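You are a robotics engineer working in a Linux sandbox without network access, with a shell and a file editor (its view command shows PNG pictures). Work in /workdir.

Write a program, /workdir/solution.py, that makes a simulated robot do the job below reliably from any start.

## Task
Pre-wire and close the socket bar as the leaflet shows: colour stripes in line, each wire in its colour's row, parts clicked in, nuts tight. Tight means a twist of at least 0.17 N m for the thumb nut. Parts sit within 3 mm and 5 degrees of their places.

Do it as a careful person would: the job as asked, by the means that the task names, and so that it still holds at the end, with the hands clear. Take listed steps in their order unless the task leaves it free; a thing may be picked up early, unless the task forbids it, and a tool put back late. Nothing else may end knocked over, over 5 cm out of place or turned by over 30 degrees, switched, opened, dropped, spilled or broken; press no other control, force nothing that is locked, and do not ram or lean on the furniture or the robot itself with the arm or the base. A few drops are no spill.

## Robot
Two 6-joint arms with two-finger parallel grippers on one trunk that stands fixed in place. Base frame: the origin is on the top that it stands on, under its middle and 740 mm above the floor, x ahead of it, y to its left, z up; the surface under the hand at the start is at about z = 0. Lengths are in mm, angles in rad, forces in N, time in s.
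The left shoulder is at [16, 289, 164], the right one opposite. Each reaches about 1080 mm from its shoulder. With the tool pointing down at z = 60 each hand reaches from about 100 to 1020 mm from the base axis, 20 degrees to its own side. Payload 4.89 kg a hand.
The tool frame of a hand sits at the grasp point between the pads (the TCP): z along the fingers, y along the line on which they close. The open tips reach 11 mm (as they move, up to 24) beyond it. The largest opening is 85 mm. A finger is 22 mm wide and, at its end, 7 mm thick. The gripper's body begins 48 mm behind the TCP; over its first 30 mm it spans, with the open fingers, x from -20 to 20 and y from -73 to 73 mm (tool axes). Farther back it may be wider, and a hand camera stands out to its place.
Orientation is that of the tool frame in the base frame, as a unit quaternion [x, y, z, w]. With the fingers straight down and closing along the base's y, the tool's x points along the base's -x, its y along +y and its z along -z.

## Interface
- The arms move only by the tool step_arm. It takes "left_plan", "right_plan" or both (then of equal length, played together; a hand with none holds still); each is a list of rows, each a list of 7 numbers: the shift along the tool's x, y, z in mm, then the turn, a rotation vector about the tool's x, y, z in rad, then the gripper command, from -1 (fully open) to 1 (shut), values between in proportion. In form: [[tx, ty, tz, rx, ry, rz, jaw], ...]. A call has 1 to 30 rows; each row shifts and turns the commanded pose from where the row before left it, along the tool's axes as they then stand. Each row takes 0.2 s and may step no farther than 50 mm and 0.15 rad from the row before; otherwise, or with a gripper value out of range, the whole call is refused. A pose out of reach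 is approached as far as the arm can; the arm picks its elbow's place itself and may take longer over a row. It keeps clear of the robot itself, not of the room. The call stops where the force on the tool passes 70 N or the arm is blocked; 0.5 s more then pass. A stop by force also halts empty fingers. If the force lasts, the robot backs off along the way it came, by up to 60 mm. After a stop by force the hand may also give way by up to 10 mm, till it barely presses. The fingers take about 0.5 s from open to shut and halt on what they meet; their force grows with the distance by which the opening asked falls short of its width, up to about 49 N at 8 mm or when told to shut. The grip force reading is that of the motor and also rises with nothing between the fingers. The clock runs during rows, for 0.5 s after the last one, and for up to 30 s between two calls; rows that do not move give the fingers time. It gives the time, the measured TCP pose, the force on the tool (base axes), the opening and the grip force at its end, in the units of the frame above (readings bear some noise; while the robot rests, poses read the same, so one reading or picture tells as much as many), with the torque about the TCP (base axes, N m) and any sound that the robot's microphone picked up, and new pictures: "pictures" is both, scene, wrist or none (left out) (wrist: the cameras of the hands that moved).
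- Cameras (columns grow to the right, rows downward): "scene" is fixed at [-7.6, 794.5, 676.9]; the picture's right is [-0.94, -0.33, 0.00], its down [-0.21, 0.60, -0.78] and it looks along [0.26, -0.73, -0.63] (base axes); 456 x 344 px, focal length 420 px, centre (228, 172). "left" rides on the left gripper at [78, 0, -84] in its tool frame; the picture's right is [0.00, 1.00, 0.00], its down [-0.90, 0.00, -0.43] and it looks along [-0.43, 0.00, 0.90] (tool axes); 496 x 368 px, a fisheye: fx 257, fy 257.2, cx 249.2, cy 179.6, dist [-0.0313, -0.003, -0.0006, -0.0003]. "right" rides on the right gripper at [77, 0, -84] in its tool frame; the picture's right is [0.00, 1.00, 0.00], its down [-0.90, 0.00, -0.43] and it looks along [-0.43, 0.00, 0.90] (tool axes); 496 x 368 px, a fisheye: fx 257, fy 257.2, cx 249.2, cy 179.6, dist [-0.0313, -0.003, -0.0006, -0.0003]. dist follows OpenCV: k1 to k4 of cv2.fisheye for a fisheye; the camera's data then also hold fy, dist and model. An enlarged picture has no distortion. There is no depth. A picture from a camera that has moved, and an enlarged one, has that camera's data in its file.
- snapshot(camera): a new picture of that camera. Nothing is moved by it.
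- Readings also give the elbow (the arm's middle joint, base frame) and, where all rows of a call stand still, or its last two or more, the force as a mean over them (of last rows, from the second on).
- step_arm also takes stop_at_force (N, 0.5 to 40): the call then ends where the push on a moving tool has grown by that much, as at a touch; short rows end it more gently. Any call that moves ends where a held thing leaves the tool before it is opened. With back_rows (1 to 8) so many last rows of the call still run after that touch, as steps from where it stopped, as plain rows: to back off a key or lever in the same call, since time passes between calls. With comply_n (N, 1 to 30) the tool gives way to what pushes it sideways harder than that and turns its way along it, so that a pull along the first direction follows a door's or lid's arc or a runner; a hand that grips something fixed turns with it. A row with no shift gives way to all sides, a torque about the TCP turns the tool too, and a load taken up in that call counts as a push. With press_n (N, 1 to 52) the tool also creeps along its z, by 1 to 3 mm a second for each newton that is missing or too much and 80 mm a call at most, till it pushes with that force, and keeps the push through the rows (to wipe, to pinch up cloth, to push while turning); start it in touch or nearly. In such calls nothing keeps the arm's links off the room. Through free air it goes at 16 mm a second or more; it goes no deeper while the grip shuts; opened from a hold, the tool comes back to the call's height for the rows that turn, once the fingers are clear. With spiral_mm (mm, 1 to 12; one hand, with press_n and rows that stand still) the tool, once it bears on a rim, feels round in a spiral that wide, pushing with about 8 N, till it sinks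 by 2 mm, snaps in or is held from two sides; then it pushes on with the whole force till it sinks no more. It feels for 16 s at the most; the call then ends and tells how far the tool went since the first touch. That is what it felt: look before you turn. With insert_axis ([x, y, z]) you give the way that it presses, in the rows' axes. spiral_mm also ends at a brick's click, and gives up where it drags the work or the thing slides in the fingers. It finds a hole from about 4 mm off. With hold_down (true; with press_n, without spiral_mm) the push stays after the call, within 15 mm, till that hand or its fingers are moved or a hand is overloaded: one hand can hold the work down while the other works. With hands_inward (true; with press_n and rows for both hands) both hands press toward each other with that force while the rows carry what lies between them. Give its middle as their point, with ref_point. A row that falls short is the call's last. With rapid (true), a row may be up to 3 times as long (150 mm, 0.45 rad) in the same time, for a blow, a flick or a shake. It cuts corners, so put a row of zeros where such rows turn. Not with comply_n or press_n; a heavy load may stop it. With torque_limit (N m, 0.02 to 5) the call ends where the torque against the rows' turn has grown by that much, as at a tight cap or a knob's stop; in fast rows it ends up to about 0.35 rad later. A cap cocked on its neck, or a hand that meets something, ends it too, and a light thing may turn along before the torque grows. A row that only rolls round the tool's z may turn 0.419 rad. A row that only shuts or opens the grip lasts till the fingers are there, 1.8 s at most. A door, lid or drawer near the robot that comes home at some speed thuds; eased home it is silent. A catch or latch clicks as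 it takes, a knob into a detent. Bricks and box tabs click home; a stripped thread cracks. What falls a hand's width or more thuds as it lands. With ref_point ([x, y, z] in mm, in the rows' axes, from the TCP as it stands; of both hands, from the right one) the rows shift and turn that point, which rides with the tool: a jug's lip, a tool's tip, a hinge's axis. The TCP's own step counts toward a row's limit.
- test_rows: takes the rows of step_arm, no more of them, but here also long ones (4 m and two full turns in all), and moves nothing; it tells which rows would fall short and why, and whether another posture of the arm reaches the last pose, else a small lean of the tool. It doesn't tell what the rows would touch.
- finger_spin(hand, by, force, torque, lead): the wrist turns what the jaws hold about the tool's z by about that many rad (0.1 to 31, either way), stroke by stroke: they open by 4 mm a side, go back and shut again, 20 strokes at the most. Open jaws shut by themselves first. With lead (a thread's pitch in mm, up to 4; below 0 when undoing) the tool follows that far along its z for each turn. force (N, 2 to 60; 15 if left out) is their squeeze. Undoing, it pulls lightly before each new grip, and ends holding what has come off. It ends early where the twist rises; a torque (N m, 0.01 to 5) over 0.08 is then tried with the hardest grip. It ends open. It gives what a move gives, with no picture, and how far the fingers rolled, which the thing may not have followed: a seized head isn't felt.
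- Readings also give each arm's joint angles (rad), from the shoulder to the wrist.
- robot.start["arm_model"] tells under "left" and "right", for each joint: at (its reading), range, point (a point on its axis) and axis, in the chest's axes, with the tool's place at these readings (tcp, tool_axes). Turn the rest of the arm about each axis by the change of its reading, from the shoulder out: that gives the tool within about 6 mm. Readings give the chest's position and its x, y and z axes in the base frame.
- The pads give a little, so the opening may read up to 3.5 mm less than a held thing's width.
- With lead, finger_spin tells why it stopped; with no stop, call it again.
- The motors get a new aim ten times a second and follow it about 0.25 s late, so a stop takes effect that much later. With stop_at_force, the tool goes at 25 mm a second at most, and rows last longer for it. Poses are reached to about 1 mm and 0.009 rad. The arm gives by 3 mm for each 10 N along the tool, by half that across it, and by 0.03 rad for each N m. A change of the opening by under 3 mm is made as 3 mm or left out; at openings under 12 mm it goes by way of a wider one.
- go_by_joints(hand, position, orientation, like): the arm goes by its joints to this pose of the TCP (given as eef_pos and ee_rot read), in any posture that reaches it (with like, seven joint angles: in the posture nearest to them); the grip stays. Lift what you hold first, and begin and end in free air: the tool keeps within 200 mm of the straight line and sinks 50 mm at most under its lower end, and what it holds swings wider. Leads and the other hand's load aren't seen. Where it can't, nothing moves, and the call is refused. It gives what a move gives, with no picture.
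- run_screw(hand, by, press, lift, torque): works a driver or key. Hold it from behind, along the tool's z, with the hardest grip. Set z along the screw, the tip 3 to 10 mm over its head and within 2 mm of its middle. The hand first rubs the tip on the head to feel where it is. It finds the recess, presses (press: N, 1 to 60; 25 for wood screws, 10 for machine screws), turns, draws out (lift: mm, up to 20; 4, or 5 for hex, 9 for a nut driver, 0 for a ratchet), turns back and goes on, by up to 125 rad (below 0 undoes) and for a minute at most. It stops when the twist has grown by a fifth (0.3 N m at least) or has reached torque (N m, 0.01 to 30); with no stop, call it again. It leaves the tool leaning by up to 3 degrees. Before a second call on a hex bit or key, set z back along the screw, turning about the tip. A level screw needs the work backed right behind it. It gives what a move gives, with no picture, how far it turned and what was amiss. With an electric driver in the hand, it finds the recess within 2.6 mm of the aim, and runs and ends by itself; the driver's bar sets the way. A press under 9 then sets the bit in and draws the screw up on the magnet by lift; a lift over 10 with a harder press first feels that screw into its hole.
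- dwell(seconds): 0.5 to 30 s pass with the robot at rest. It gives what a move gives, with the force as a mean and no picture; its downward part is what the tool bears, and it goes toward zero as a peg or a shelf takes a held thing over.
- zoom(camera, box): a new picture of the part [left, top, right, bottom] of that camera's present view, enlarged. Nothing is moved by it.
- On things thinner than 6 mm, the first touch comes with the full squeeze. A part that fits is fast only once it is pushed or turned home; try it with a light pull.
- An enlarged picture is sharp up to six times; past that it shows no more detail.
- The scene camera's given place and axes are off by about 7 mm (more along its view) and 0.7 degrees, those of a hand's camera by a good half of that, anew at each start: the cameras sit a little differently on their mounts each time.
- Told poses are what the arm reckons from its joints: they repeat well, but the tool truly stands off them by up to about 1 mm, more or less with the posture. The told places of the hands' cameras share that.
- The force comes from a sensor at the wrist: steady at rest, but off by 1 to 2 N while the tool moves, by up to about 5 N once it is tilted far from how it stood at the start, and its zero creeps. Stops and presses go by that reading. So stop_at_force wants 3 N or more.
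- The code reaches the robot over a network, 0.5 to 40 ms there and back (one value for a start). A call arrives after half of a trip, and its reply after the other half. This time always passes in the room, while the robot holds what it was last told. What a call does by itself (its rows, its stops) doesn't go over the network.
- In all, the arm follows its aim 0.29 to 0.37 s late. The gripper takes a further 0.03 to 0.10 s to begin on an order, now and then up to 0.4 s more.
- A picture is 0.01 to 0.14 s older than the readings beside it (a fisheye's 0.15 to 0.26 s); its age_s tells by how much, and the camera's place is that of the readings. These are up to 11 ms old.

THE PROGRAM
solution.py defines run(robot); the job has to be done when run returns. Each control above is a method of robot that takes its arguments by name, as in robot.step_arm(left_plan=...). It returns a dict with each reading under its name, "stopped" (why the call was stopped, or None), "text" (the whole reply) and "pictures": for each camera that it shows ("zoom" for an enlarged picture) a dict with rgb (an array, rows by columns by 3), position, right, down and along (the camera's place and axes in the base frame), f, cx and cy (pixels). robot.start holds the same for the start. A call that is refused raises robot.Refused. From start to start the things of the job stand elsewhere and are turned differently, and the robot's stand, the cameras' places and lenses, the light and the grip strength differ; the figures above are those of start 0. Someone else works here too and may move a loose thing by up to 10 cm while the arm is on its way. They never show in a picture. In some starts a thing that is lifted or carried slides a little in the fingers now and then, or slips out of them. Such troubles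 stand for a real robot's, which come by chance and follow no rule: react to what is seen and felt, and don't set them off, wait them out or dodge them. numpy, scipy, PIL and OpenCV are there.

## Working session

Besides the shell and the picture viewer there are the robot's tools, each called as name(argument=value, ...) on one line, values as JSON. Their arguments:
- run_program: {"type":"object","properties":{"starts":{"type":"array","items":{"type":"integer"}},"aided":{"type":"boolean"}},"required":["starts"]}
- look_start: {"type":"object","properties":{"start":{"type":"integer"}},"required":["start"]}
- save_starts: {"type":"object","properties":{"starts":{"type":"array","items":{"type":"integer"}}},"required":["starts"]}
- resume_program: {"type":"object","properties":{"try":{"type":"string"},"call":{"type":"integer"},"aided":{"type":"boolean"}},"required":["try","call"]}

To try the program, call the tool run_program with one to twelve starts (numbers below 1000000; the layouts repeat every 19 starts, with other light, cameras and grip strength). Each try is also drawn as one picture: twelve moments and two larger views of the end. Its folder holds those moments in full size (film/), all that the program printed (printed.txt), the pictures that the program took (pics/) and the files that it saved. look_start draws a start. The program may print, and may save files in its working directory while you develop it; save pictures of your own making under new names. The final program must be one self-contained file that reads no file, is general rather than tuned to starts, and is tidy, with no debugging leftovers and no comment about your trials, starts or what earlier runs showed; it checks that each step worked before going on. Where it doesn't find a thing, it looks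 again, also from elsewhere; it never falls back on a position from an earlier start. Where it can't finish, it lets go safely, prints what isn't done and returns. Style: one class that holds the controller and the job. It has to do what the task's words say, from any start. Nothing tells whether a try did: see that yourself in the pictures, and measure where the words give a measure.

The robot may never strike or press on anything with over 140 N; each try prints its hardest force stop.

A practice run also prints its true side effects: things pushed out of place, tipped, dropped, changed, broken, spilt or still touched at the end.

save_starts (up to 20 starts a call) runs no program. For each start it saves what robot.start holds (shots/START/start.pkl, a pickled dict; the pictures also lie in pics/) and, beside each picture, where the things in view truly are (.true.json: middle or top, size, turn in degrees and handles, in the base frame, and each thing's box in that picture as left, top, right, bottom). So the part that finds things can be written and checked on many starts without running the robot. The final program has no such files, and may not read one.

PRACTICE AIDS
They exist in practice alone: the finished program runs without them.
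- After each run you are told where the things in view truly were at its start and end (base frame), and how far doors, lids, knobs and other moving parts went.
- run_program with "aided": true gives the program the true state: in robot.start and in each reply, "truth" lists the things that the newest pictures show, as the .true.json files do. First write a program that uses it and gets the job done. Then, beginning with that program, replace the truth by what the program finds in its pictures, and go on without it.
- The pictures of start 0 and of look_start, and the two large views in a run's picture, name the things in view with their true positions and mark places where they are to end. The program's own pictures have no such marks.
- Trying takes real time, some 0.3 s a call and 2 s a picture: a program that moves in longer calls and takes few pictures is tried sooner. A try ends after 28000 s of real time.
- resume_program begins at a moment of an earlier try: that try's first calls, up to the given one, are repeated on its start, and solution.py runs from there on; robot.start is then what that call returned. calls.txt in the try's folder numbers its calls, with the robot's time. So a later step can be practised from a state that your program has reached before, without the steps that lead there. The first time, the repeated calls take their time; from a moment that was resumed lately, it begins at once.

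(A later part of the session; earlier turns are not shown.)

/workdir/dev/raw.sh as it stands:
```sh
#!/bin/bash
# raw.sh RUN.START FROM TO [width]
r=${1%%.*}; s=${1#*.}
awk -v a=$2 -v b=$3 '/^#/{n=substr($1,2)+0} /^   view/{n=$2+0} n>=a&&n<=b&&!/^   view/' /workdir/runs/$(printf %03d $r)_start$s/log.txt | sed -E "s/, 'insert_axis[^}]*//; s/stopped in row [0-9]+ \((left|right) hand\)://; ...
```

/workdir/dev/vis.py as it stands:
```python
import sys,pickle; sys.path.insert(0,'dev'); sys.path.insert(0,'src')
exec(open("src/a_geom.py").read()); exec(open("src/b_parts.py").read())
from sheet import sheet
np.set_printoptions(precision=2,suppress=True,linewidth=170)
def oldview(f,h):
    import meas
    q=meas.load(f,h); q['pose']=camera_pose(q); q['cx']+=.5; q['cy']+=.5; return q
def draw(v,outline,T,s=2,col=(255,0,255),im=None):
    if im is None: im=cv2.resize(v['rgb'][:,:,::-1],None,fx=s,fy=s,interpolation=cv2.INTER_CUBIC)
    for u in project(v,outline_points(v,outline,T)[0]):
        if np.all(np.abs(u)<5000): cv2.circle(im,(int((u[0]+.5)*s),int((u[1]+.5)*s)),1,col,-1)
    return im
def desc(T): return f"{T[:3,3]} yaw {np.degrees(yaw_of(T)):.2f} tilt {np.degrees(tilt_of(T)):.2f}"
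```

```bash
cd /workdir && for s in 9 16 4; do echo "--- $s"; awk '/===== 17/,/===== 18/' runs/044_start$s/log.txt | cut -c1-230; done
```

```text
--- 9
   ===== 17 cable bush
   plan cable bush left last True cost 1.34 w 19 lean 0.0 0.0 roll 0 [-0.  -0.  18.9] [84.   0.  51.6] r[0. 0.] yaw 180.00
#492 783s step l [438.6, 283.1, 142.1] y-73.9 t0.3 F[0.3, -1.1, 0.7] o66.0 g0.1  
   view 493
   inspect cable bush [439.34 285.4   22.16] r[0. 0.] yaw -90.02 1.0 d 1.49
   plan cable bush left last True cost 1.28 w 19 lean 0.0 0.0 roll 0 [-0.  -0.  18.9] [84.   0.  51.6] r[0. 0.] yaw 180.00
#496 788s step l [439.7, 285.3, 97.3] y-0.0 t0.3 F[0.2, -0.2, 0.7] o29.9 g0.0  
   view 497
   locate cable bush [439.61 284.92  20.78] r[0. 0.] yaw -90.05 0.97 d 1.48 misfit 0.02
#498 789s step l [440.0, 285.1, 70.2] y-0.0 t0.3 F[0.2, -0.1, 0.8] o29.9 g0.1  
#499 791s step l [440.1, 285.2, 39.9] y-0.0 t0.3 F[0.2, -0.1, 1.0] o29.9 g0.0 {'stop_at_force': 10} 
#500 792s step l [440.0, 285.2, 39.9] y-0.0 t0.3 F[0.2, -0.2, 0.7] o18.9 g40.9  
#501 794s step l [439.9, 285.3, 95.1] y-0.0 t0.3 F[0.0, -0.2, -0.1] o18.9 g40.7  
#502 798s step l [260.9, 204.5, 143.7] y-0.0 t0.3 F[0.4, 0.0, 0.4] o18.9 g40.4  
   view 503
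#504 801s step l [260.2, 104.7, 143.9] y-0.0 t0.3 F[0.4, -0.4, 0.5] o18.9 g40.7  
   view 505
   bar [-0.74 -1.14 -0.98] r[0. 0.] yaw -0.01 0.98
   guide [0.85 1.01 0.  ] r[0. 0.] yaw -0.00 1.0
#506 804s step l [300.8, 155.2, 143.0] y-0.0 t0.3 F[0.1, -1.0, 0.4] o18.9 g41.1  
   view 507
   held [ 0.14  0.05 -0.78] r[ 0.01 -0.16] yaw 0.12 0.96
#508 805s step l [300.6, 155.1, 134.6] y-0.0 t0.3 F[-0.1, -1.0, 0.9] o18.9 g40.9  
   entry [0.01 0.23]
#509 809s step l [300.8, 155.1, 91.7] y-0.0 t0.2 F[-0.7, 0.0, 9.6] o18.9 g40.6 {'stop_at_force': 11} 
   lowered 1.84 off [0.28 0.23]
#510 810s step l [301.2, 154.9, 91.5] y-0.1 t0.3 F[-3.6, 1.8, 25.4] o18.9 g40.8  
#511 811s step l [301.2, 154.9, 91.3] y-0.1 t0.2 F[-6.0, 2.8, 34.2] o18.9 g40.5  
#512 813s step l [301.9, 154.6, 89.4] y-0.1 t0.3 F[-7.2, 4.2, 40.5] o18.9 g41.1   heard: pop
#513 814s step l [301.8, 154.6, 89.8] y-0.1 t0.6 F[-1.0, 0.2, 4.5] o18.9 g40.7  
#514 815s step l [301.6, 154.7, 88.4] y-0.1 t0.5 F[0.0, 0.0, 0.8] o26.9 g0.1  
#515 816s step l [301.6, 154.7, 143.6] y-0.1 t0.5 F[0.1, 0.3, 0.0] o26.9 g0.0  
   released -0.06 clicked False
#516 820s step l [300.2, 154.7, 139.5] y-90.2 t0.6 F[0.6, -0.3, 0.6] o38.9 g0.0  
#517 822s step l [299.7, 154.7, 106.6] y-90.2 t0.6 F[0.3, 0.0, 0.9] o38.9 g0.0  
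#518 826s step l [300.5, 154.9, 94.7] y-90.3 t0.4 F[-3.8, 2.3, 21.8] o36.1 g4.3   heard: snap
   pressed 0.4 True
#519 827s step l [300.2, 154.8, 125.2] y-90.3 t0.4 F[-0.4, -0.1, -0.1] o38.9 g0.0  stopped in row 4 (left hand): the held thing left the tool; the commanded pose is now the measured one
   SAVED at call 519
   ===== 18 thumb nut
--- 16
   ===== 17 cable bush
   plan cable bush left last True cost 1.32 w 19 lean 0.0 0.0 roll 0 [-0.  -0.  18.9] [84.   0.  51.6] r[0. 0.] yaw 180.00
#519 851s step l [490.0, 168.1, 135.1] y-82.9 t1.0 F[0.9, -0.9, -0.5] o66.0 g0.1  
   view 520
   inspect cable bush [471.42 186.03  22.05] r[0. 0.] yaw -93.92 1.0 d 0.79
   plan cable bush left last True cost 1.32 w 19 lean 0.0 0.0 roll 0 [-0.  -0.  18.9] [84.   0.  51.6] r[0. 0.] yaw 180.00
#523 855s step l [476.4, 182.8, 95.2] y-8.1 t0.9 F[0.4, -0.4, -0.1] o30.0 g0.0  
   view 524
   locate cable bush [471.35 185.88  21.56] r[0. 0.] yaw -93.93 1.0 d 0.52 misfit 0.04
#525 856s step l [473.0, 185.1, 70.1] y-8.0 t0.9 F[0.3, -0.9, 0.7] o30.0 g0.1  
#526 858s step l [472.5, 184.9, 40.1] y-8.1 t0.9 F[0.9, -0.4, 0.4] o30.0 g0.1 {'stop_at_force': 10} 
#527 860s step l [472.5, 184.9, 40.2] y-8.1 t0.9 F[0.4, -0.6, 0.5] o19.2 g49.7  
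#528 861s step l [471.8, 186.2, 95.4] y-8.0 t0.9 F[0.7, -0.3, -0.7] o19.2 g50.8  
#529 865s step l [256.6, 120.9, 143.6] y-4.5 t0.8 F[1.0, -0.9, 0.1] o19.2 g49.9  
   view 530
#531 868s step l [251.5, 8.3, 145.1] y-4.5 t0.8 F[0.0, -0.8, -0.2] o18.8 g49.9  
   view 532
   bar [ 0.8  -0.76 -0.46] r[0. 0.] yaw -0.03 0.98
   guide [0.17 0.68 0.  ] r[0. 0.] yaw -0.00 1.0
#533 871s step l [302.1, 52.6, 142.9] y-4.5 t0.8 F[-0.1, -0.7, -0.4] o18.8 g49.5  
   view 534
   held [-0.22  0.23  0.01] r[-0.01 -0.04] yaw 0.19 0.93
#535 872s step l [302.0, 53.2, 135.4] y-4.0 t0.8 F[-0.4, -0.5, -0.2] o18.8 g50.0  
   entry [ 0.46 -0.9 ]
#536 876s step l [302.0, 53.1, 93.2] y-4.0 t0.8 F[-0.6, 0.2, 0.9] o18.8 g49.8 {'stop_at_force': 11} stopped in row 16 (left hand): the force on the tool changed by as much as was asked; the commanded pose now lies on the row's lin
   lowered 2.64 off [ 0.46 -1.  ]
#537 878s step l [301.7, 53.2, 92.6] y-3.7 t0.7 F[-6.2, 6.7, 24.6] o18.8 g49.5  
#538 879s step l [302.1, 53.1, 92.0] y-3.7 t0.8 F[-6.0, 5.2, 30.7] o18.8 g49.6  
#539 880s step l [302.2, 53.1, 89.9] y-3.6 t0.9 F[-3.9, 7.1, 34.4] o19.2 g50.1  
#540 881s step l [301.7, 53.0, 90.8] y-7.5 t1.6 F[-0.2, -0.9, 3.2] o19.2 g50.0  
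#541 882s step l [301.7, 53.1, 89.8] y-7.5 t1.6 F[0.2, -0.9, 0.3] o27.6 g0.0  
#542 884s step l [301.6, 53.0, 145.1] y-7.5 t1.6 F[0.3, -1.2, -0.5] o27.6 g0.0  
   released 0.23 clicked False
#543 888s step l [300.5, 54.7, 139.9] y-94.3 t1.1 F[0.3, -1.1, 0.5] o38.9 g0.1  
#544 890s step l [300.4, 54.3, 106.0] y-94.3 t1.1 F[0.6, -0.8, -0.1] o38.9 g0.1  
#545 892s step l [301.6, 54.0, 95.2] y-94.5 t1.0 F[-0.9, 5.2, 23.8] o39.6 g3.1  
#546 894s step l [301.8, 53.8, 94.7] y-94.5 t0.8 F[-3.7, 5.7, 34.6] o37.2 g8.0   heard: snap
   pressed 0.25 True
#547 895s step l [300.3, 54.7, 126.0] y-94.5 t0.7 F[0.3, -0.5, -0.1] o38.4 g0.1  stopped in row 4 (left hand): the held thing left the tool; the commanded pose is now the measured one
   SAVED at call 547
   ===== 18 thumb nut
--- 4
   ===== 17 cable bush
   plan cable bush left last True cost 3.39 w 50 lean 0.0 0.0 roll 0 [ 0.   -0.   15.81] [84.   0.  51.6] r[0. 0.] yaw 0.00
#477 722s step l [361.1, 186.7, 135.6] y-72.0 t0.3 F[0.0, -0.1, 0.5] o66.0 g0.0  
   view 478
   inspect cable bush [363.7  191.39  21.87] r[0. 0.] yaw -176.51 0.69 d 1.06
#480 727s step l [386.1, 218.4, 139.9] y-136.8 t14.5 F[0.7, 0.0, 0.4] o66.0 g0.0  
   view 481
#483 732s step l [330.5, 196.0, 140.8] y-16.6 t14.2 F[0.9, 0.4, 0.8] o66.0 g0.1  
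   view 484
#486 738s step l [378.0, 159.5, 139.9] y104.0 t14.3 F[-0.1, -1.1, 0.0] o66.0 g0.2  
   view 487
   examine cable bush [363.93 191.51  21.29] r[0. 0.] yaw -176.67 misfit 0.05 share 0.91 from [364.75 191.3   15.23]
   plan cable bush left last True cost 3.4 w 50 lean 0.0 0.0 roll 0 [ 0.   -0.   15.81] [84.   0.  51.6] r[0. 0.] yaw 0.00
#490 745s step l [364.0, 191.6, 92.7] y3.4 t0.2 F[0.5, 0.4, 0.8] o61.2 g0.1  
   view 491
   locate cable bush [363.85 191.55  21.12] r[0. 0.] yaw -176.62 1.0 d 0.19 misfit 0.02
#492 746s step l [364.2, 191.4, 66.4] y3.4 t0.3 F[0.0, 0.3, 0.5] o61.2 g0.0  
#493 749s step l [364.3, 191.5, 37.3] y3.4 t0.3 F[0.1, 0.2, 0.8] o61.2 g0.1 {'stop_at_force': 10} 
#494 750s step l [364.3, 191.5, 37.6] y3.4 t0.3 F[0.1, 0.1, 0.5] o49.9 g40.6  
#495 752s step l [363.8, 191.4, 92.5] y3.4 t0.3 F[0.7, 0.2, 0.2] o49.9 g40.6  
#496 756s step l [350.1, 192.2, 139.9] y-90.2 t0.4 F[0.4, 0.0, -0.1] o49.9 g41.2  
   view 497
#498 759s step l [250.1, 193.0, 141.2] y-90.2 t0.5 F[0.1, 0.3, -0.1] o49.9 g40.6  
   view 499
   bar [ 0.24 -0.45 -0.11] r[0. 0.] yaw -0.06 0.97
   guide [-0.22  0.51  0.  ] r[0. 0.] yaw -0.00 0.92
#500 762s step l [298.9, 152.3, 140.4] y-90.2 t0.5 F[0.2, 0.5, 0.1] o49.9 g40.5  
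   view 501
   held [-0.73  0.37  0.27] r[-0.04  0.08] yaw 0.19 0.97
#502 763s step l [299.7, 153.1, 134.3] y-90.2 t0.1 F[0.3, 0.4, 0.6] o49.9 g41.2  
   entry [-0.17 -0.18]
#503 767s step l [300.3, 152.7, 89.7] y-90.2 t0.1 F[0.4, 0.1, 1.2] o49.9 g40.9 {'stop_at_force': 11} stopped in row 16 (left hand): the force on the tool changed by as much as was asked; the commanded pose now lies on the row's li
   lowered 0.38 off [ 0.43 -0.58]
#504 768s step l [300.7, 152.8, 89.3] y-90.2 t0.2 F[-3.2, 0.3, 19.6] o49.9 g40.5  
#505 770s step l [300.8, 152.7, 89.3] y-90.3 t0.2 F[-4.1, 5.8, 28.7] o49.9 g40.5  
#506 771s step l [300.6, 152.7, 86.8] y-90.3 t0.4 F[-3.3, 2.5, 31.1] o49.9 g40.6  
#507 772s step l [300.7, 153.4, 87.1] y-90.2 t0.2 F[0.4, -0.3, 1.6] o49.9 g40.5  
#508 773s step l [300.7, 153.5, 87.1] y-90.2 t0.2 F[0.3, 0.9, 0.3] o58.8 g0.1  
#509 774s step l [300.5, 152.9, 142.1] y-90.2 t0.2 F[0.0, 0.1, 0.2] o58.8 g0.2  
   released -2.22 clicked False
#510 777s step l [300.0, 152.9, 140.0] y-90.2 t0.2 F[0.1, 0.2, -0.3] o38.9 g0.0  
#511 779s step l [298.9, 153.4, 107.2] y-90.2 t0.2 F[0.3, 0.5, 0.3] o38.9 g0.0  
#512 783s step l [299.9, 152.5, 94.6] y-90.2 t0.2 F[-1.9, 0.8, 20.8] o36.0 g3.8   heard: snap
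   pressed -0.33 True
#513 784s step l [299.5, 152.8, 125.4] y-90.2 t0.4 F[0.2, -0.1, 0.0] o38.9 g0.1  stopped in row 4 (left hand): the held thing left the tool; the commanded pose is now the measured one
   SAVED at call 513
   ===== 18 thumb nut
```

```bash
cd /workdir && grep -oh "heard: .*" runs/0*/log.txt | sort | uniq -c | sort -rn | head -20; dev/raw.sh 44.6 440 500 200
```

```text
    443 heard: snap
      9 heard: pop
      4 heard: snap hardest press of base, trunk or arm so far: 79 N stops so far: 3
      2 heard: thud
      1 heard: pop, pop, pop
      1 heard: pop, pop
#442 l [229.8, -222.1, 128.9] y-45.3 t5.1 F[-0.1, 0.1, 0.5] o12.9 g0.0 
 locate red tail [ 235.39 -232.24 8.27] r[-1.3 6.37] yaw 89.83 0.32 d 0.32 misfit 0.41
#444 l [229.4, -220.7, 104.9] y-45.3 t5.1 F[-0.1, -0.3, 0.9] o12.9 g0.0 
#445 l [230.4, -221.6, 76.3] y-45.3 t5.1 F[-0.1, -0.2, 0.6] o12.9 g0.1 sf10 
#446 l [230.0, -222.1, 76.3] y-45.4 t5.3 F[-1.5, -1.9, 0.8] o3.7 g41.7 
#447 l [228.6, -221.6, 131.7] y-45.4 t5.1 F[0.3, 0.0, 0.0] o3.7 g42.1 
#448 l [281.6, 202.9, 140.1] y-0.2 t1.4 F[0.2, 0.0, 0.9] o3.7 g42.0 
 bar [-0.52 0.02 0. ] r[0. 0.] yaw -0.04 0.87
#450 l [281.5, 202.9, 132.2] y-0.2 t1.4 F[0.2, -0.4, 0.8] o3.7 g41.8 
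 held [-0.09 -0.18 -2.69] r[ 0.06 -0.14] yaw 0.02 1.0
#452 l [280.8, 203.1, 107.2] y-0.2 t1.4 F[-0.3, -0.2, 0.9] o3.7 g42.0 
 entry [-0.43 0.25]
#453 l [281.6, 203.0, 102.7] y-0.2 t1.4 F[0.0, -0.2, 0.7] o3.7 g41.7 sf11 FSTOP
 lowered 10.82 off [0.5 0.15]
#454 l [283.9, 203.8, 94.4] y-1.2 t1.3 F[-4.8, -2.9, 10.6] o3.7 g42.0 {'press_n': 20, 'spiral_mm': 3} went [2.5, 0.8, -0.9]
 spiral [ 2.32 -0.51 2.52] False
#455 l [284.6, 203.5, 93.7] y-0.1 t1.3 F[-4.6, -1.7, 22.3] o3.7 g42.4 
#456 l [284.8, 203.6, 93.4] y-0.1 t1.2 F[-5.5, -2.1, 27.9] o3.7 g41.7 
#457 l [284.5, 203.6, 94.1] y-0.1 t1.9 F[-1.1, -4.1, 0.9] o3.7 g42.2 
#458 l [281.6, 204.9, 127.7] y-0.1 t1.3 F[-0.5, -0.5, 0.2] o3.7 g42.1 
#459 l [281.5, 204.7, 127.5] y-0.1 t1.3 F[-0.3, -0.4, 0.1] o3.7 g41.8 
 bar [ 0.43 0.22 -0. ] r[0. 0.] yaw -0.05 0.91
 held [0.15 0.2 5.74] r[0.02 0.23] yaw -0.02 1.0
#462 l [281.6, 203.6, 112.0] y-0.1 t1.7 F[-0.3, -0.5, 1.4] o3.7 g42.0 
 entry [0.61 0.79]
#463 l [282.4, 203.6, 102.6] y-0.1 t1.7 F[0.2, 0.0, 1.7] o3.7 g41.6 sf11 FSTOP
 lowered 4.59 off [1.41 0.79]
#464 l [287.4, 204.5, 96.5] y-0.1 t0.8 F[1.0, -2.1, 1.8] o3.7 g42.0 {'press_n': 20, 'spiral_mm': 3} went [5.3, 0.7, -6.0] heard: pop
 spiral [ 6. -0.3 -1.51] False
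#465 l [287.5, 204.6, 94.9] y-0.1 t0.9 F[-0.2, -2.0, 9.6] o3.7 g41.6 
#466 l [287.5, 204.7, 94.9] y-0.1 t0.8 F[-0.9, -1.8, 15.4] o3.7 g42.5 
#467 l [287.0, 204.4, 94.9] y-0.1 t1.6 F[0.9, -1.9, 1.7] o3.7 g41.8 
#468 l [280.5, 204.3, 133.1] y0.3 t1.3 F[0.0, -0.2, 0.6] o3.7 g41.3 
#469 l [280.6, 204.2, 133.1] y0.3 t1.3 F[0.0, -0.3, 0.6] o3.7 g41.8 
 bar [ 0.08 1.33 -0. ] r[0. 0.] yaw -0.01 0.93
 held [ 0.21 -0.04 3.71] r[-0. 0.34] yaw -0.00 1.0
#472 l [279.5, 204.6, 116.5] y0.3 t0.8 F[-0.1, -0.6, 0.8] o3.7 g42.0 
 entry [-0.31 0.61]
#473 l [279.9, 204.2, 101.2] y0.3 t0.8 F[-0.4, 0.2, 2.2] o3.7 g42.1 sf11 
 lowered -0.81 off [-0.06 0.21]
#474 l [281.0, 204.2, 100.8] y0.3 t1.0 F[-0.2, 0.6, 13.8] o3.7 g42.2 
#475 l [282.2, 203.9, 100.4] y0.3 t1.1 F[1.8, 1.4, 20.7] o3.7 g41.9 
#476 l [282.0, 202.3, 100.4] y0.5 t1.9 F[0.2, 0.3, 1.5] o3.7 g41.6 
#477 l [286.8, 202.6, 59.3] y0.3 t0.5 F[0.9, -0.9, 2.1] o3.7 g42.1 {'press_n': 20, 'spiral_mm': 3} SANK went [4.7, 0.5, -41.1]
 spiral [ 6.66 -2.47 -42.71] False
#478 l [287.1, 202.5, 94.8] y0.3 t0.5 F[0.1, -0.1, 0.4] o3.7 g42.0 
#479 l [287.2, 202.5, 92.7] y0.3 t0.5 F[0.3, 0.0, 0.8] o3.7 g41.6 
#480 l [287.1, 202.5, 92.7] y0.3 t0.5 F[0.3, 0.0, 0.9] o3.7 g42.3 
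#481 l [279.5, 204.7, 137.0] y0.3 t0.3 F[0.3, -0.2, 0.4] o3.7 g43.0 
#482 l [279.7, 204.7, 136.9] y0.3 t0.2 F[0.3, -0.3, 0.3] o3.7 g42.5 
 bar [-0.13 0.11 0. ] r[0. 0.] yaw -0.01 0.93
 held [ 0.04 -0.69 -5.39] r[-0.02 0.05] yaw 0.07 0.57
#485 l [280.2, 205.6, 110.8] y0.3 t0.2 F[0.1, -0.3, 1.0] o3.7 g41.8 
 entry [-0.18 0. ]
#486 l [280.4, 205.6, 95.3] y0.3 t0.2 F[0.2, 0.1, 1.0] o3.7 g42.4 sf11 
 lowered -1.55 off [0.02 0. ]
#487 l [280.1, 205.6, 90.3] y0.3 t0.3 F[0.2, -0.5, 0.9] o3.7 g41.7 
#488 l [280.5, 205.8, 87.2] y0.3 t0.2 F[0.1, -0.5, 0.8] o3.7 g42.0 
#489 l [281.1, 206.2, 87.3] y0.3 t0.2 F[0.2, -0.7, 0.8] o3.7 g42.2 
#490 l [280.5, 204.0, 59.2] y-1.7 t0.3 F[0.0, -0.6, 2.3] o3.7 g41.6 {'press_n': 20, 'spiral_mm': 3} SANK went [-0.5, -0.4, -6.1]
 spiral [ 0.41 -1.59 -37.65] False
#491 l [280.3, 203.9, 88.7] y-1.6 t0.3 F[0.1, -0.4, 0.0] o3.7 g41.9 
#492 l [280.2, 203.9, 86.5] y-1.6 t0.3 F[0.4, 0.2, 0.5] o3.7 g41.9 
#493 l [280.4, 203.9, 85.6] y-1.6 t0.3 F[0.2, 0.0, 0.3] o3.7 g42.2 
#494 l [280.2, 205.3, 130.7] y0.5 t0.2 F[0.2, -0.4, 0.0] o3.7 g41.9 
 RETRY the red tail does not go in
#495 l [280.0, 205.3, 129.9] y0.6 t0.1 F[0.0, -0.5, 0.1] o3.7 g42.2 
#496 l [400.3, 360.0, 107.2] y0.6 t0.1 F[-0.1, -0.5, 0.5] o3.7 g42.1 
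#497 l [400.4, 360.3, 34.8] y0.6 t0.1 F[0.1, -0.5, 0.6] o3.7 g41.7 sf4 FSTOP
#498 l [400.5, 360.3, 35.0] y0.6 t0.1 F[0.0, -0.6, 0.7] o3.7 g42.0 
#499 l [400.5, 360.3, 35.0] y0.6 t0.1 F[-0.1, -0.3, 0.7] o12.9 g0.0 
#500 l [400.5, 360.0, 90.4] y0.6 t0.1 F[-0.2, -0.1, 0.2] o12.9 g0.0 
```

```bash
cd /workdir && grep -H "RETRY" runs/0{3[0-9],40,41,42,44}_*/log.txt | sed -E 's/runs\///; s/\/log.txt: +RETRY//' | uniq -c | cut -c1-110 | head -90
```

```text
      1 030_start0 the cable bush slipped out of the fingers
      1 033_start1 the socket module slipped out of the fingers
      1 033_start4 the socket module is not where it was
     10 033_start4 a finger met something beside the green link
      1 035_start10 the switch module slipped out of the fingers
      1 035_start11 the thumb nut is not where it was
      2 035_start15 the thumb nut is not where it was
      1 035_start16 the switch module slipped out of the fingers
      1 035_start16 the green link slipped out of the fingers
      1 035_start18 the red link is not where it was
      5 035_start18 the blue link is not where it was
      5 035_start18 the red link is not where it was
      1 035_start18 the cable bush is not where it was
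      5 035_start18 the thumb nut is not where it was
      1 039_start15 the switch module is not where it was
      1 039_start15 the switch module is not between the fingers
      1 039_start8 the switch module slipped out of the fingers
      1 040_start2 dropped on purpose
      1 040_start3 dropped on purpose
      1 040_start3 the socket module can't be gripped where it lies
      1 040_start3 dropped on purpose
     14 040_start3 the socket module can't be gripped where it lies
      1 042_start0 a finger met something beside the socket module
      1 042_start15 the socket module is not between the fingers
      2 042_start15 the socket module is not where it was
      1 042_start3 the red tail is not home
      1 042_start3 the red tail is not where it was
      1 044_start1 the red link has turned in the fingers
      1 044_start1 the red link is not between the fingers
      1 044_start1 the red link slipped out of the fingers
     10 044_start1 the red link can't be gripped where it lies
      1 044_start10 the red link has turned in the fingers
      1 044_start10 the arm was stopped on its way
      1 044_start10 the back cover is not where it was
      1 044_start10 the thumb nut slipped out of the fingers
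      1 044_start12 the socket module slipped out of the fingers
      1 044_start12 the thumb nut is not between the fingers
      1 044_start12 the thumb nut is not where it was
      1 044_start14 the switch module slipped out of the fingers
      1 044_start14 the back cover is not where it was
      1 044_start16 the socket module is not where it was
      1 044_start16 the green tail is not where it was
      1 044_start17 the socket module is not between the fingers
      1 044_start17 the socket module is not where it was
      1 044_start18 the socket module is not between the fingers
      1 044_start18 the socket module is not where it was
      1 044_start2 the socket module slipped out of the fingers
      1 044_start6 the green tail is not where it was
      1 044_start6 the red tail does not go in
      1 044_start7 a finger met something beside the socket module
     15 044_start7 the socket module can't be gripped where it lies
```

```bash
cd /workdir && for s in 1 10 16; do echo "--- $s"; grep -B6 -m1 "has turned" runs/044_start$s/log.txt | cut -c1-200; done
```

```text
--- 1
   bar [ 0.01 -0.37  0.01] r[0. 0.] yaw 0.10 1.0
   view 331
   held [ 0.08 -0.42  0.89] r[-0.02 -0.02] yaw 0.07 0.73
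#332 496s step l [285.2, -178.2, 76.1] y0.2 t0.4 F[0.0, 0.0, 0.3] o25.5 g38.7  
   entry [-0.59 -0.61]
#333 498s step l [286.2, -177.3, 72.8] y0.2 t0.2 F[-0.8, 2.3, 3.4] o3.7 g34.4 {'stop_at_force': 11} stopped in row 5 (left hand): the force on the tool changed by as much as was asked; the commanded p
   RETRY the red link has turned in the fingers
--- 10
#331 493s step l [287.6, 116.3, 75.5] y0.2 t0.4 F[-0.6, 0.2, 2.9] o26.8 g45.9 {'stop_at_force': 11} 
   lowered -0.53 off [ 0.38 -0.31]
#332 494s step l [287.7, 116.2, 75.4] y0.3 t0.5 F[-2.4, 0.4, 19.6] o26.8 g45.8  
#333 495s step l [288.9, 116.1, 75.2] y0.5 t0.5 F[-2.1, 0.9, 24.4] o26.8 g45.4  
#334 496s step l [289.0, 116.0, 75.2] y0.5 t0.6 F[-1.3, 0.2, 3.6] o26.8 g45.9  
#335 504s step l [286.3, 124.7, 68.2] y-1.6 t6.6 F[0.2, -0.6, 1.6] o3.6 g41.3 {'press_n': 20, 'spiral_mm': 3, 'insert_axis': [0.0031453512194654434, -0.0007789422932662398, 0.9999947499935237]} stoppe
   RETRY the red link has turned in the fingers
--- 16
```

```bash
cd /workdir && dev/raw.sh 44.1 318 400 170 | head -90
```

```text
#319 l [239.1, -331.3, 146.8] y-74.6 t0.4 F[-0.1, 0.5, -0.2] o35.2 g0.1 
 inspect red link [ 235.97 -331.41 8.62] r[-3.61 0.01] yaw 90.36 0.9 d 0.86
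 plan red link left last True cost 3.53 w 27.3 lean 0.06 0.0 roll 0 [-0. -0. 36.51] [-48. 15. 4.9] r[0. 0.] yaw 180.00
#323 l [233.8, -332.1, 99.7] y-179.5 t3.7 F[-0.1, 0.3, -0.2] o38.0 g0.1 
 locate red link [ 235.94 -331.88 9.11] r[-3.72 -0.01] yaw 90.15 0.99 d 0.68 misfit -0.0
#325 l [233.6, -332.0, 75.6] y180.0 t3.7 F[-0.4, 0.2, 0.3] o38.0 g0.0 
#326 l [233.6, -331.9, 45.1] y180.0 t3.7 F[-0.1, 0.2, -0.1] o38.0 g0.1 sf10 
#327 l [233.6, -331.9, 45.1] y180.0 t3.7 F[-0.1, 0.1, -0.1] o27.6 g38.6 
#328 l [232.2, -331.6, 100.5] y180.0 t3.7 F[-0.3, 0.1, -0.4] o27.6 g38.7 
#329 l [286.2, -178.0, 96.5] y-0.3 t0.4 F[-0.3, 0.2, -0.4] o25.5 g38.9 
 bar [ 0.01 -0.37 0.01] r[0. 0.] yaw 0.10 1.0
 held [ 0.08 -0.42 0.89] r[-0.02 -0.02] yaw 0.07 0.73
#332 l [285.2, -178.2, 76.1] y0.2 t0.4 F[0.0, 0.0, 0.3] o25.5 g38.7 
 entry [-0.59 -0.61]
#333 l [286.2, -177.3, 72.8] y0.2 t0.2 F[-0.8, 2.3, 3.4] o3.7 g34.4 sf11 FSTOP
 RETRY the red link has turned in the fingers
#334 l [285.8, -177.0, 130.3] y0.2 t0.4 F[0.2, 0.1, -0.4] o3.7 g34.4 
#335 l [280.9, 129.9, 106.6] y0.2 t0.4 F[-0.4, -0.4, -0.1] o3.7 g34.6 
#336 l [282.0, 129.3, 47.7] y0.2 t0.4 F[-0.1, 0.2, 0.9] o3.7 g34.6 sf4 FSTOP
#337 l [282.0, 129.4, 47.7] y0.2 t0.4 F[-0.4, 0.5, 0.5] o3.7 g34.7 
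#338 l [282.0, 129.5, 47.7] y0.2 t0.6 F[-0.2, -0.1, 0.1] o12.9 g0.1 
#339 l [281.4, 129.3, 103.5] y0.2 t0.5 F[-0.3, 0.0, -0.6] o12.9 g0.1 
#341 l [324.4, 109.8, 250.2] y-30.9 t16.9 F[-1.2, -0.3, 0.8] o12.9 g0.1 
 strays [266.9 106.59 9.9 ]
#344 l [298.2, 115.6, 129.9] y-155.9 t14.3 F[-0.3, -0.8, 0.2] o12.9 g0.0 
#347 l [242.0, 128.8, 130.4] y-35.8 t14.5 F[0.0, -0.2, -0.7] o12.9 g0.0 
#350 l [261.0, 74.8, 130.3] y84.6 t14.0 F[-1.0, 0.5, 1.0] o12.9 g0.0 
 examine red link [267.86 128.52 10.43] r[90.56 -0.02] yaw -0.81 misfit 0.07 share 0.93 from [266.9 106.59 9.9 ]
 plan red link left last False cost 27.5 w 27.3 lean 0.01 0.0 roll 0 [-0. 23.11 18. ] [260. 35.17 -10.85] r[90. 0.] yaw 0.00
#354 l [267.7, 110.0, 88.4] y-90.8 t0.3 F[-0.2, 0.0, 0.2] o38.9 g0.0 
 locate red link [268. 128.55 10.17] r[89.99 0. ] yaw -1.15 0.98 d 0.3 misfit 0.0
#356 l [267.1, 111.0, 63.0] y-91.3 t0.2 F[-0.5, 0.0, 0.0] o38.9 g0.1 
#357 l [268.4, 110.4, 36.0] y-91.3 t0.2 F[-0.1, -0.1, 0.2] o38.9 g0.1 sf10 
#358 l [268.1, 110.4, 30.7] y-91.3 t0.2 F[-0.2, 0.0, 0.7] o38.9 g0.1 sf4 FSTOP
 floor [ 0.46 -0.16 -2.59]
#359 l [268.2, 110.2, 31.7] y-91.3 t0.2 F[-0.5, -0.2, 0.2] o38.9 g0.0 
#360 l [268.2, 110.2, 31.8] y-91.3 t0.2 F[-0.4, 0.0, 0.6] o27.6 g38.6 
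#361 l [268.0, 110.5, 87.2] y-91.3 t0.2 F[-0.5, 0.1, -0.5] o27.6 g38.7 
#362 l [284.4, 129.9, 66.7] y-0.1 t0.4 F[-0.4, 0.4, 0.0] o27.6 g39.2 
 held [-0.01 -0.09 -0.08] r[-0.02 -2.52] yaw 0.08 0.75
#364 l [285.2, 130.0, 39.3] y0.4 t2.6 F[-0.3, -0.1, 0.0] o27.1 g39.3 sf10 
#365 l [285.0, 130.0, 32.4] y0.4 t2.4 F[-0.1, -0.3, 0.9] o27.1 g38.0 sf4 FSTOP
#366 l [284.9, 130.0, 32.5] y0.4 t2.7 F[-0.2, 0.0, 1.2] o27.1 g38.9 
#367 l [284.9, 130.1, 32.4] y0.4 t2.7 F[-0.5, -0.1, 0.2] o35.2 g0.0 
#368 l [284.5, 130.2, 88.1] y0.4 t2.7 F[0.0, 0.0, -0.2] o35.2 g0.0 
 plan red link left last True cost 17.61 w 27.3 lean 1.05 0.52 roll 0 [-0. 20.88 37.36] [-48. 15. 4.9] r[0. 0.] yaw 0.00
#372 l [311.1, 142.5, 130.9] y-151.3 t14.5 F[-0.3, -0.8, 0.3] o35.2 g0.1 
#375 l [255.2, 149.5, 131.9] y-31.0 t14.6 F[0.1, 0.1, -0.8] o35.2 g0.1 
#378 l [277.3, 97.3, 131.9] y89.4 t14.1 F[-0.9, 0.8, 1.2] o35.2 g0.0 
 examine red link [265.58 129.88 10.12] r[-89.61 -0.01] yaw -90.37 misfit 0.06 share 0.98 from [281.18 129.52 11.24]
 plan red link left last True cost 17.91 w 27.3 lean 1.04 0.52 roll 0 [ -0. -20.88 37.36] [-48. 15. 4.9] r[0. 0.] yaw 180.00
#382 l [302.9, 129.5, 85.7] y-0.2 t59.7 F[-0.6, -3.4, 0.7] o38.0 g0.1 
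 locate red link [265.62 129.93 10.04] r[-89.41 -0.06] yaw -90.40 0.98 d 0.1 misfit -0.0
#384 l [303.2, 129.5, 61.5] y-0.2 t59.7 F[-0.7, -3.5, 1.1] o38.0 g0.0 
#385 l [303.1, 129.4, 34.0] y-0.2 t59.6 F[-0.7, -3.6, 0.9] o38.0 g0.0 sf10 
#386 l [302.8, 129.5, 29.0] y-0.3 t59.7 F[-0.9, -3.6, 1.8] o38.0 g0.1 sf4 FSTOP
 floor [ 0.04 -0.2 -2.3 ]
#387 l [303.0, 129.6, 30.7] y-0.3 t59.7 F[-0.6, -3.4, 0.6] o38.0 g0.1 
#388 l [303.9, 129.3, 32.7] y-0.3 t59.8 F[0.4, -3.6, 7.5] o0.0 g28.9 
 RETRY the red link is not between the fingers
#389 l [303.9, 129.3, 33.0] y-0.3 t59.7 F[-1.1, -3.5, 0.7] o10.8 g0.0 
#390 l [303.8, 129.3, 93.7] y-0.2 t59.5 F[-0.7, -3.4, 0.4] o10.8 g0.1 
 plan red link left last True cost 18.99 w 27.3 lean 0.9 0.66 roll 0 [ -0. -22.74 34.25] [-48. 15. 4.9] r[0. 0.] yaw 180.00
#394 l [310.4, 142.6, 130.9] y-151.3 t14.7 F[-0.1, -1.4, 0.3] o10.8 g0.0 
#397 l [255.0, 149.9, 130.7] y-31.2 t14.5 F[0.0, 0.1, -0.7] o10.8 g0.0 
#400 l [277.6, 97.8, 131.1] y89.2 t13.8 F[-0.8, 0.5, 0.9] o10.8 g0.1 
```

```bash
cd /workdir && dev/raw.sh 44.10 324 375 170 | head -70; python3 dev/sv.py 44.1 4 0.8 319-331
```

```text
#324 l [234.1, -186.2, 48.7] y0.3 t3.8 F[-0.4, 0.2, 0.3] o38.0 g0.0 sf10 
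#325 l [234.1, -186.2, 49.0] y0.3 t3.8 F[-0.5, 0.2, 1.3] o27.6 g45.6 
#326 l [233.0, -185.9, 104.2] y0.3 t3.8 F[0.2, -0.6, -0.1] o27.6 g45.9 
#327 l [286.4, 116.9, 101.8] y0.2 t0.8 F[0.0, -0.8, 0.1] o26.8 g45.9 
 bar [-0.12 -0.01 0. ] r[0. 0.] yaw -0.03 0.99
 held [-0.15 -0.12 10.09] r[0.01 0. ] yaw 0.07 0.83
#330 l [286.6, 117.0, 90.1] y0.2 t0.4 F[-0.1, 0.0, 0.6] o26.8 g46.0 
 entry [-0.62 0.39]
#331 l [287.6, 116.3, 75.5] y0.2 t0.4 F[-0.6, 0.2, 2.9] o26.8 g45.9 sf11 
 lowered -0.53 off [ 0.38 -0.31]
#332 l [287.7, 116.2, 75.4] y0.3 t0.5 F[-2.4, 0.4, 19.6] o26.8 g45.8 
#333 l [288.9, 116.1, 75.2] y0.5 t0.5 F[-2.1, 0.9, 24.4] o26.8 g45.4 
#334 l [289.0, 116.0, 75.2] y0.5 t0.6 F[-1.3, 0.2, 3.6] o26.8 g45.9 
#335 l [286.3, 124.7, 68.2] y-1.6 t6.6 F[0.2, -0.6, 1.6] o3.6 g41.3 {'press_n': 20, 'spiral_mm': 3} SANK went [-2.6, 8.9, -7.0]
 RETRY the red link has turned in the fingers
#336 l [286.2, 125.0, 128.5] y-1.5 t6.7 F[0.1, -0.3, -0.7] o3.6 g41.3 
#337 l [281.9, 329.1, 108.9] y-1.5 t6.7 F[-0.3, 0.3, 0.3] o3.6 g41.4 
#338 l [281.5, 329.6, 49.6] y-1.6 t6.7 F[0.7, -0.2, 0.6] o3.6 g41.5 sf4 FSTOP
#339 l [281.5, 329.6, 49.6] y-1.6 t6.7 F[1.0, -0.2, 0.3] o3.6 g41.7 
#340 l [281.5, 329.6, 49.6] y-1.6 t6.7 F[0.2, -0.1, -0.2] o12.7 g0.2 
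#341 l [281.4, 329.6, 104.9] y-1.5 t6.7 F[0.4, 0.2, -0.5] o12.7 g0.2 
#343 l [332.9, 348.7, 252.4] y13.0 t17.0 F[-1.0, -0.9, -0.8] o12.7 g0.1 
 strays [269.92 311.98 10.08]
#346 l [289.5, 348.7, 131.9] y-112.8 t20.2 F[-1.1, -1.0, 0.6] o12.7 g0.0 
#349 l [278.9, 316.9, 137.5] y7.7 t2.8 F[0.2, -0.3, 0.2] o12.7 g0.0 
#352 l [284.6, 286.9, 134.7] y127.6 t14.1 F[-0.2, -0.2, -0.6] o12.7 g0.0 
 examine red link [269.43 334.27 9.84] r[90.19 -0.28] yaw 2.84 misfit 0.06 share 0.98 from [269.92 311.98 10.08]
 plan red link left last True cost 20.57 w 27.3 lean 0.79 0.79 roll 0 [-0. 24. 31.35] [48. 15. 4.9] r[0. 0.] yaw 0.00
#356 l [271.8, 302.3, 140.2] y-80.0 t43.3 F[0.5, 0.7, -0.4] o38.8 g0.1 
#357 l [270.9, 303.1, 88.7] y-87.0 t45.4 F[0.6, 1.3, 0.4] o38.8 g0.0 
 locate red link [269.42 334.17 9.75] r[90.24 -0.27] yaw 2.83 1.0 d 0.13 misfit 0.0
#359 l [271.3, 302.6, 62.8] y-87.1 t45.4 F[0.2, 0.6, 0.7] o38.8 g0.2 
#360 l [270.8, 303.2, 37.0] y-87.1 t45.4 F[0.3, 1.3, 0.0] o38.8 g0.1 sf10 
#361 l [270.7, 303.1, 31.9] y-87.0 t45.4 F[-0.1, 0.9, 0.8] o38.8 g0.0 sf4 FSTOP
 floor [-0.12 0.35 -1.72]
#362 l [270.8, 303.0, 33.2] y-87.1 t45.4 F[0.4, 0.6, 0.0] o38.8 g0.0 
#363 l [270.8, 303.0, 33.2] y-87.1 t45.4 F[0.3, 0.5, -0.1] o27.6 g46.0 
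#364 l [270.2, 302.8, 88.1] y-87.1 t45.4 F[0.5, 0.7, -0.8] o27.6 g46.1 
#365 l [240.0, 204.3, 99.4] y-26.3 t17.7 F[0.5, 0.2, -0.1] o27.6 g45.6 left OOR: row 14 (row 14: the arm would meet the robot's body; short by 4.0 mm and 0.052 rad)
#367 l [240.2, 192.7, 100.2] y-24.3 t19.7 F[0.5, 0.0, 0.3] o27.6 g45.9 left OOR: row 2 (row 2: the arm would meet the robot's body; short by 13.0 mm and 0.07 rad)
 bar [ 0.16 1. -0.03] r[0. 0.] yaw -0.01 0.99
#369 l [240.1, 192.7, 100.2] y-24.3 t19.7 F[0.7, 0.0, 0.3] o27.6 g45.7 left OOR: row 2 (row 2: the arm would meet the robot's body; short by 13.0 mm and 0.105 rad)
 RETRY the arm was stopped on its way
#370 l [239.6, 192.9, 129.8] y-24.3 t19.7 F[0.3, -0.3, -0.2] o27.6 g45.4 
#371 l [323.2, 310.9, 107.6] y-24.4 t19.8 F[0.3, -0.5, 0.3] o27.6 g46.0 left OOR: row 8 (row 8: the arm would meet the robot's body; short by 19.0 mm and 0.0 rad)
#372 l [323.1, 310.8, 107.6] y-24.3 t19.8 F[0.1, 0.0, 0.1] o27.6 g46.2 sf4 
#373 l [322.9, 310.9, 193.1] y-24.3 t19.7 F[0.0, -0.3, -0.2] o27.6 g46.0 
#374 l [322.9, 310.9, 193.0] y-24.3 t19.7 F[-0.1, 0.2, -0.1] o35.1 g0.0 heard: thud
#375 l [322.4, 311.2, 247.7] y-24.3 t19.7 F[0.2, 0.6, -0.8] o35.1 g0.1 
```

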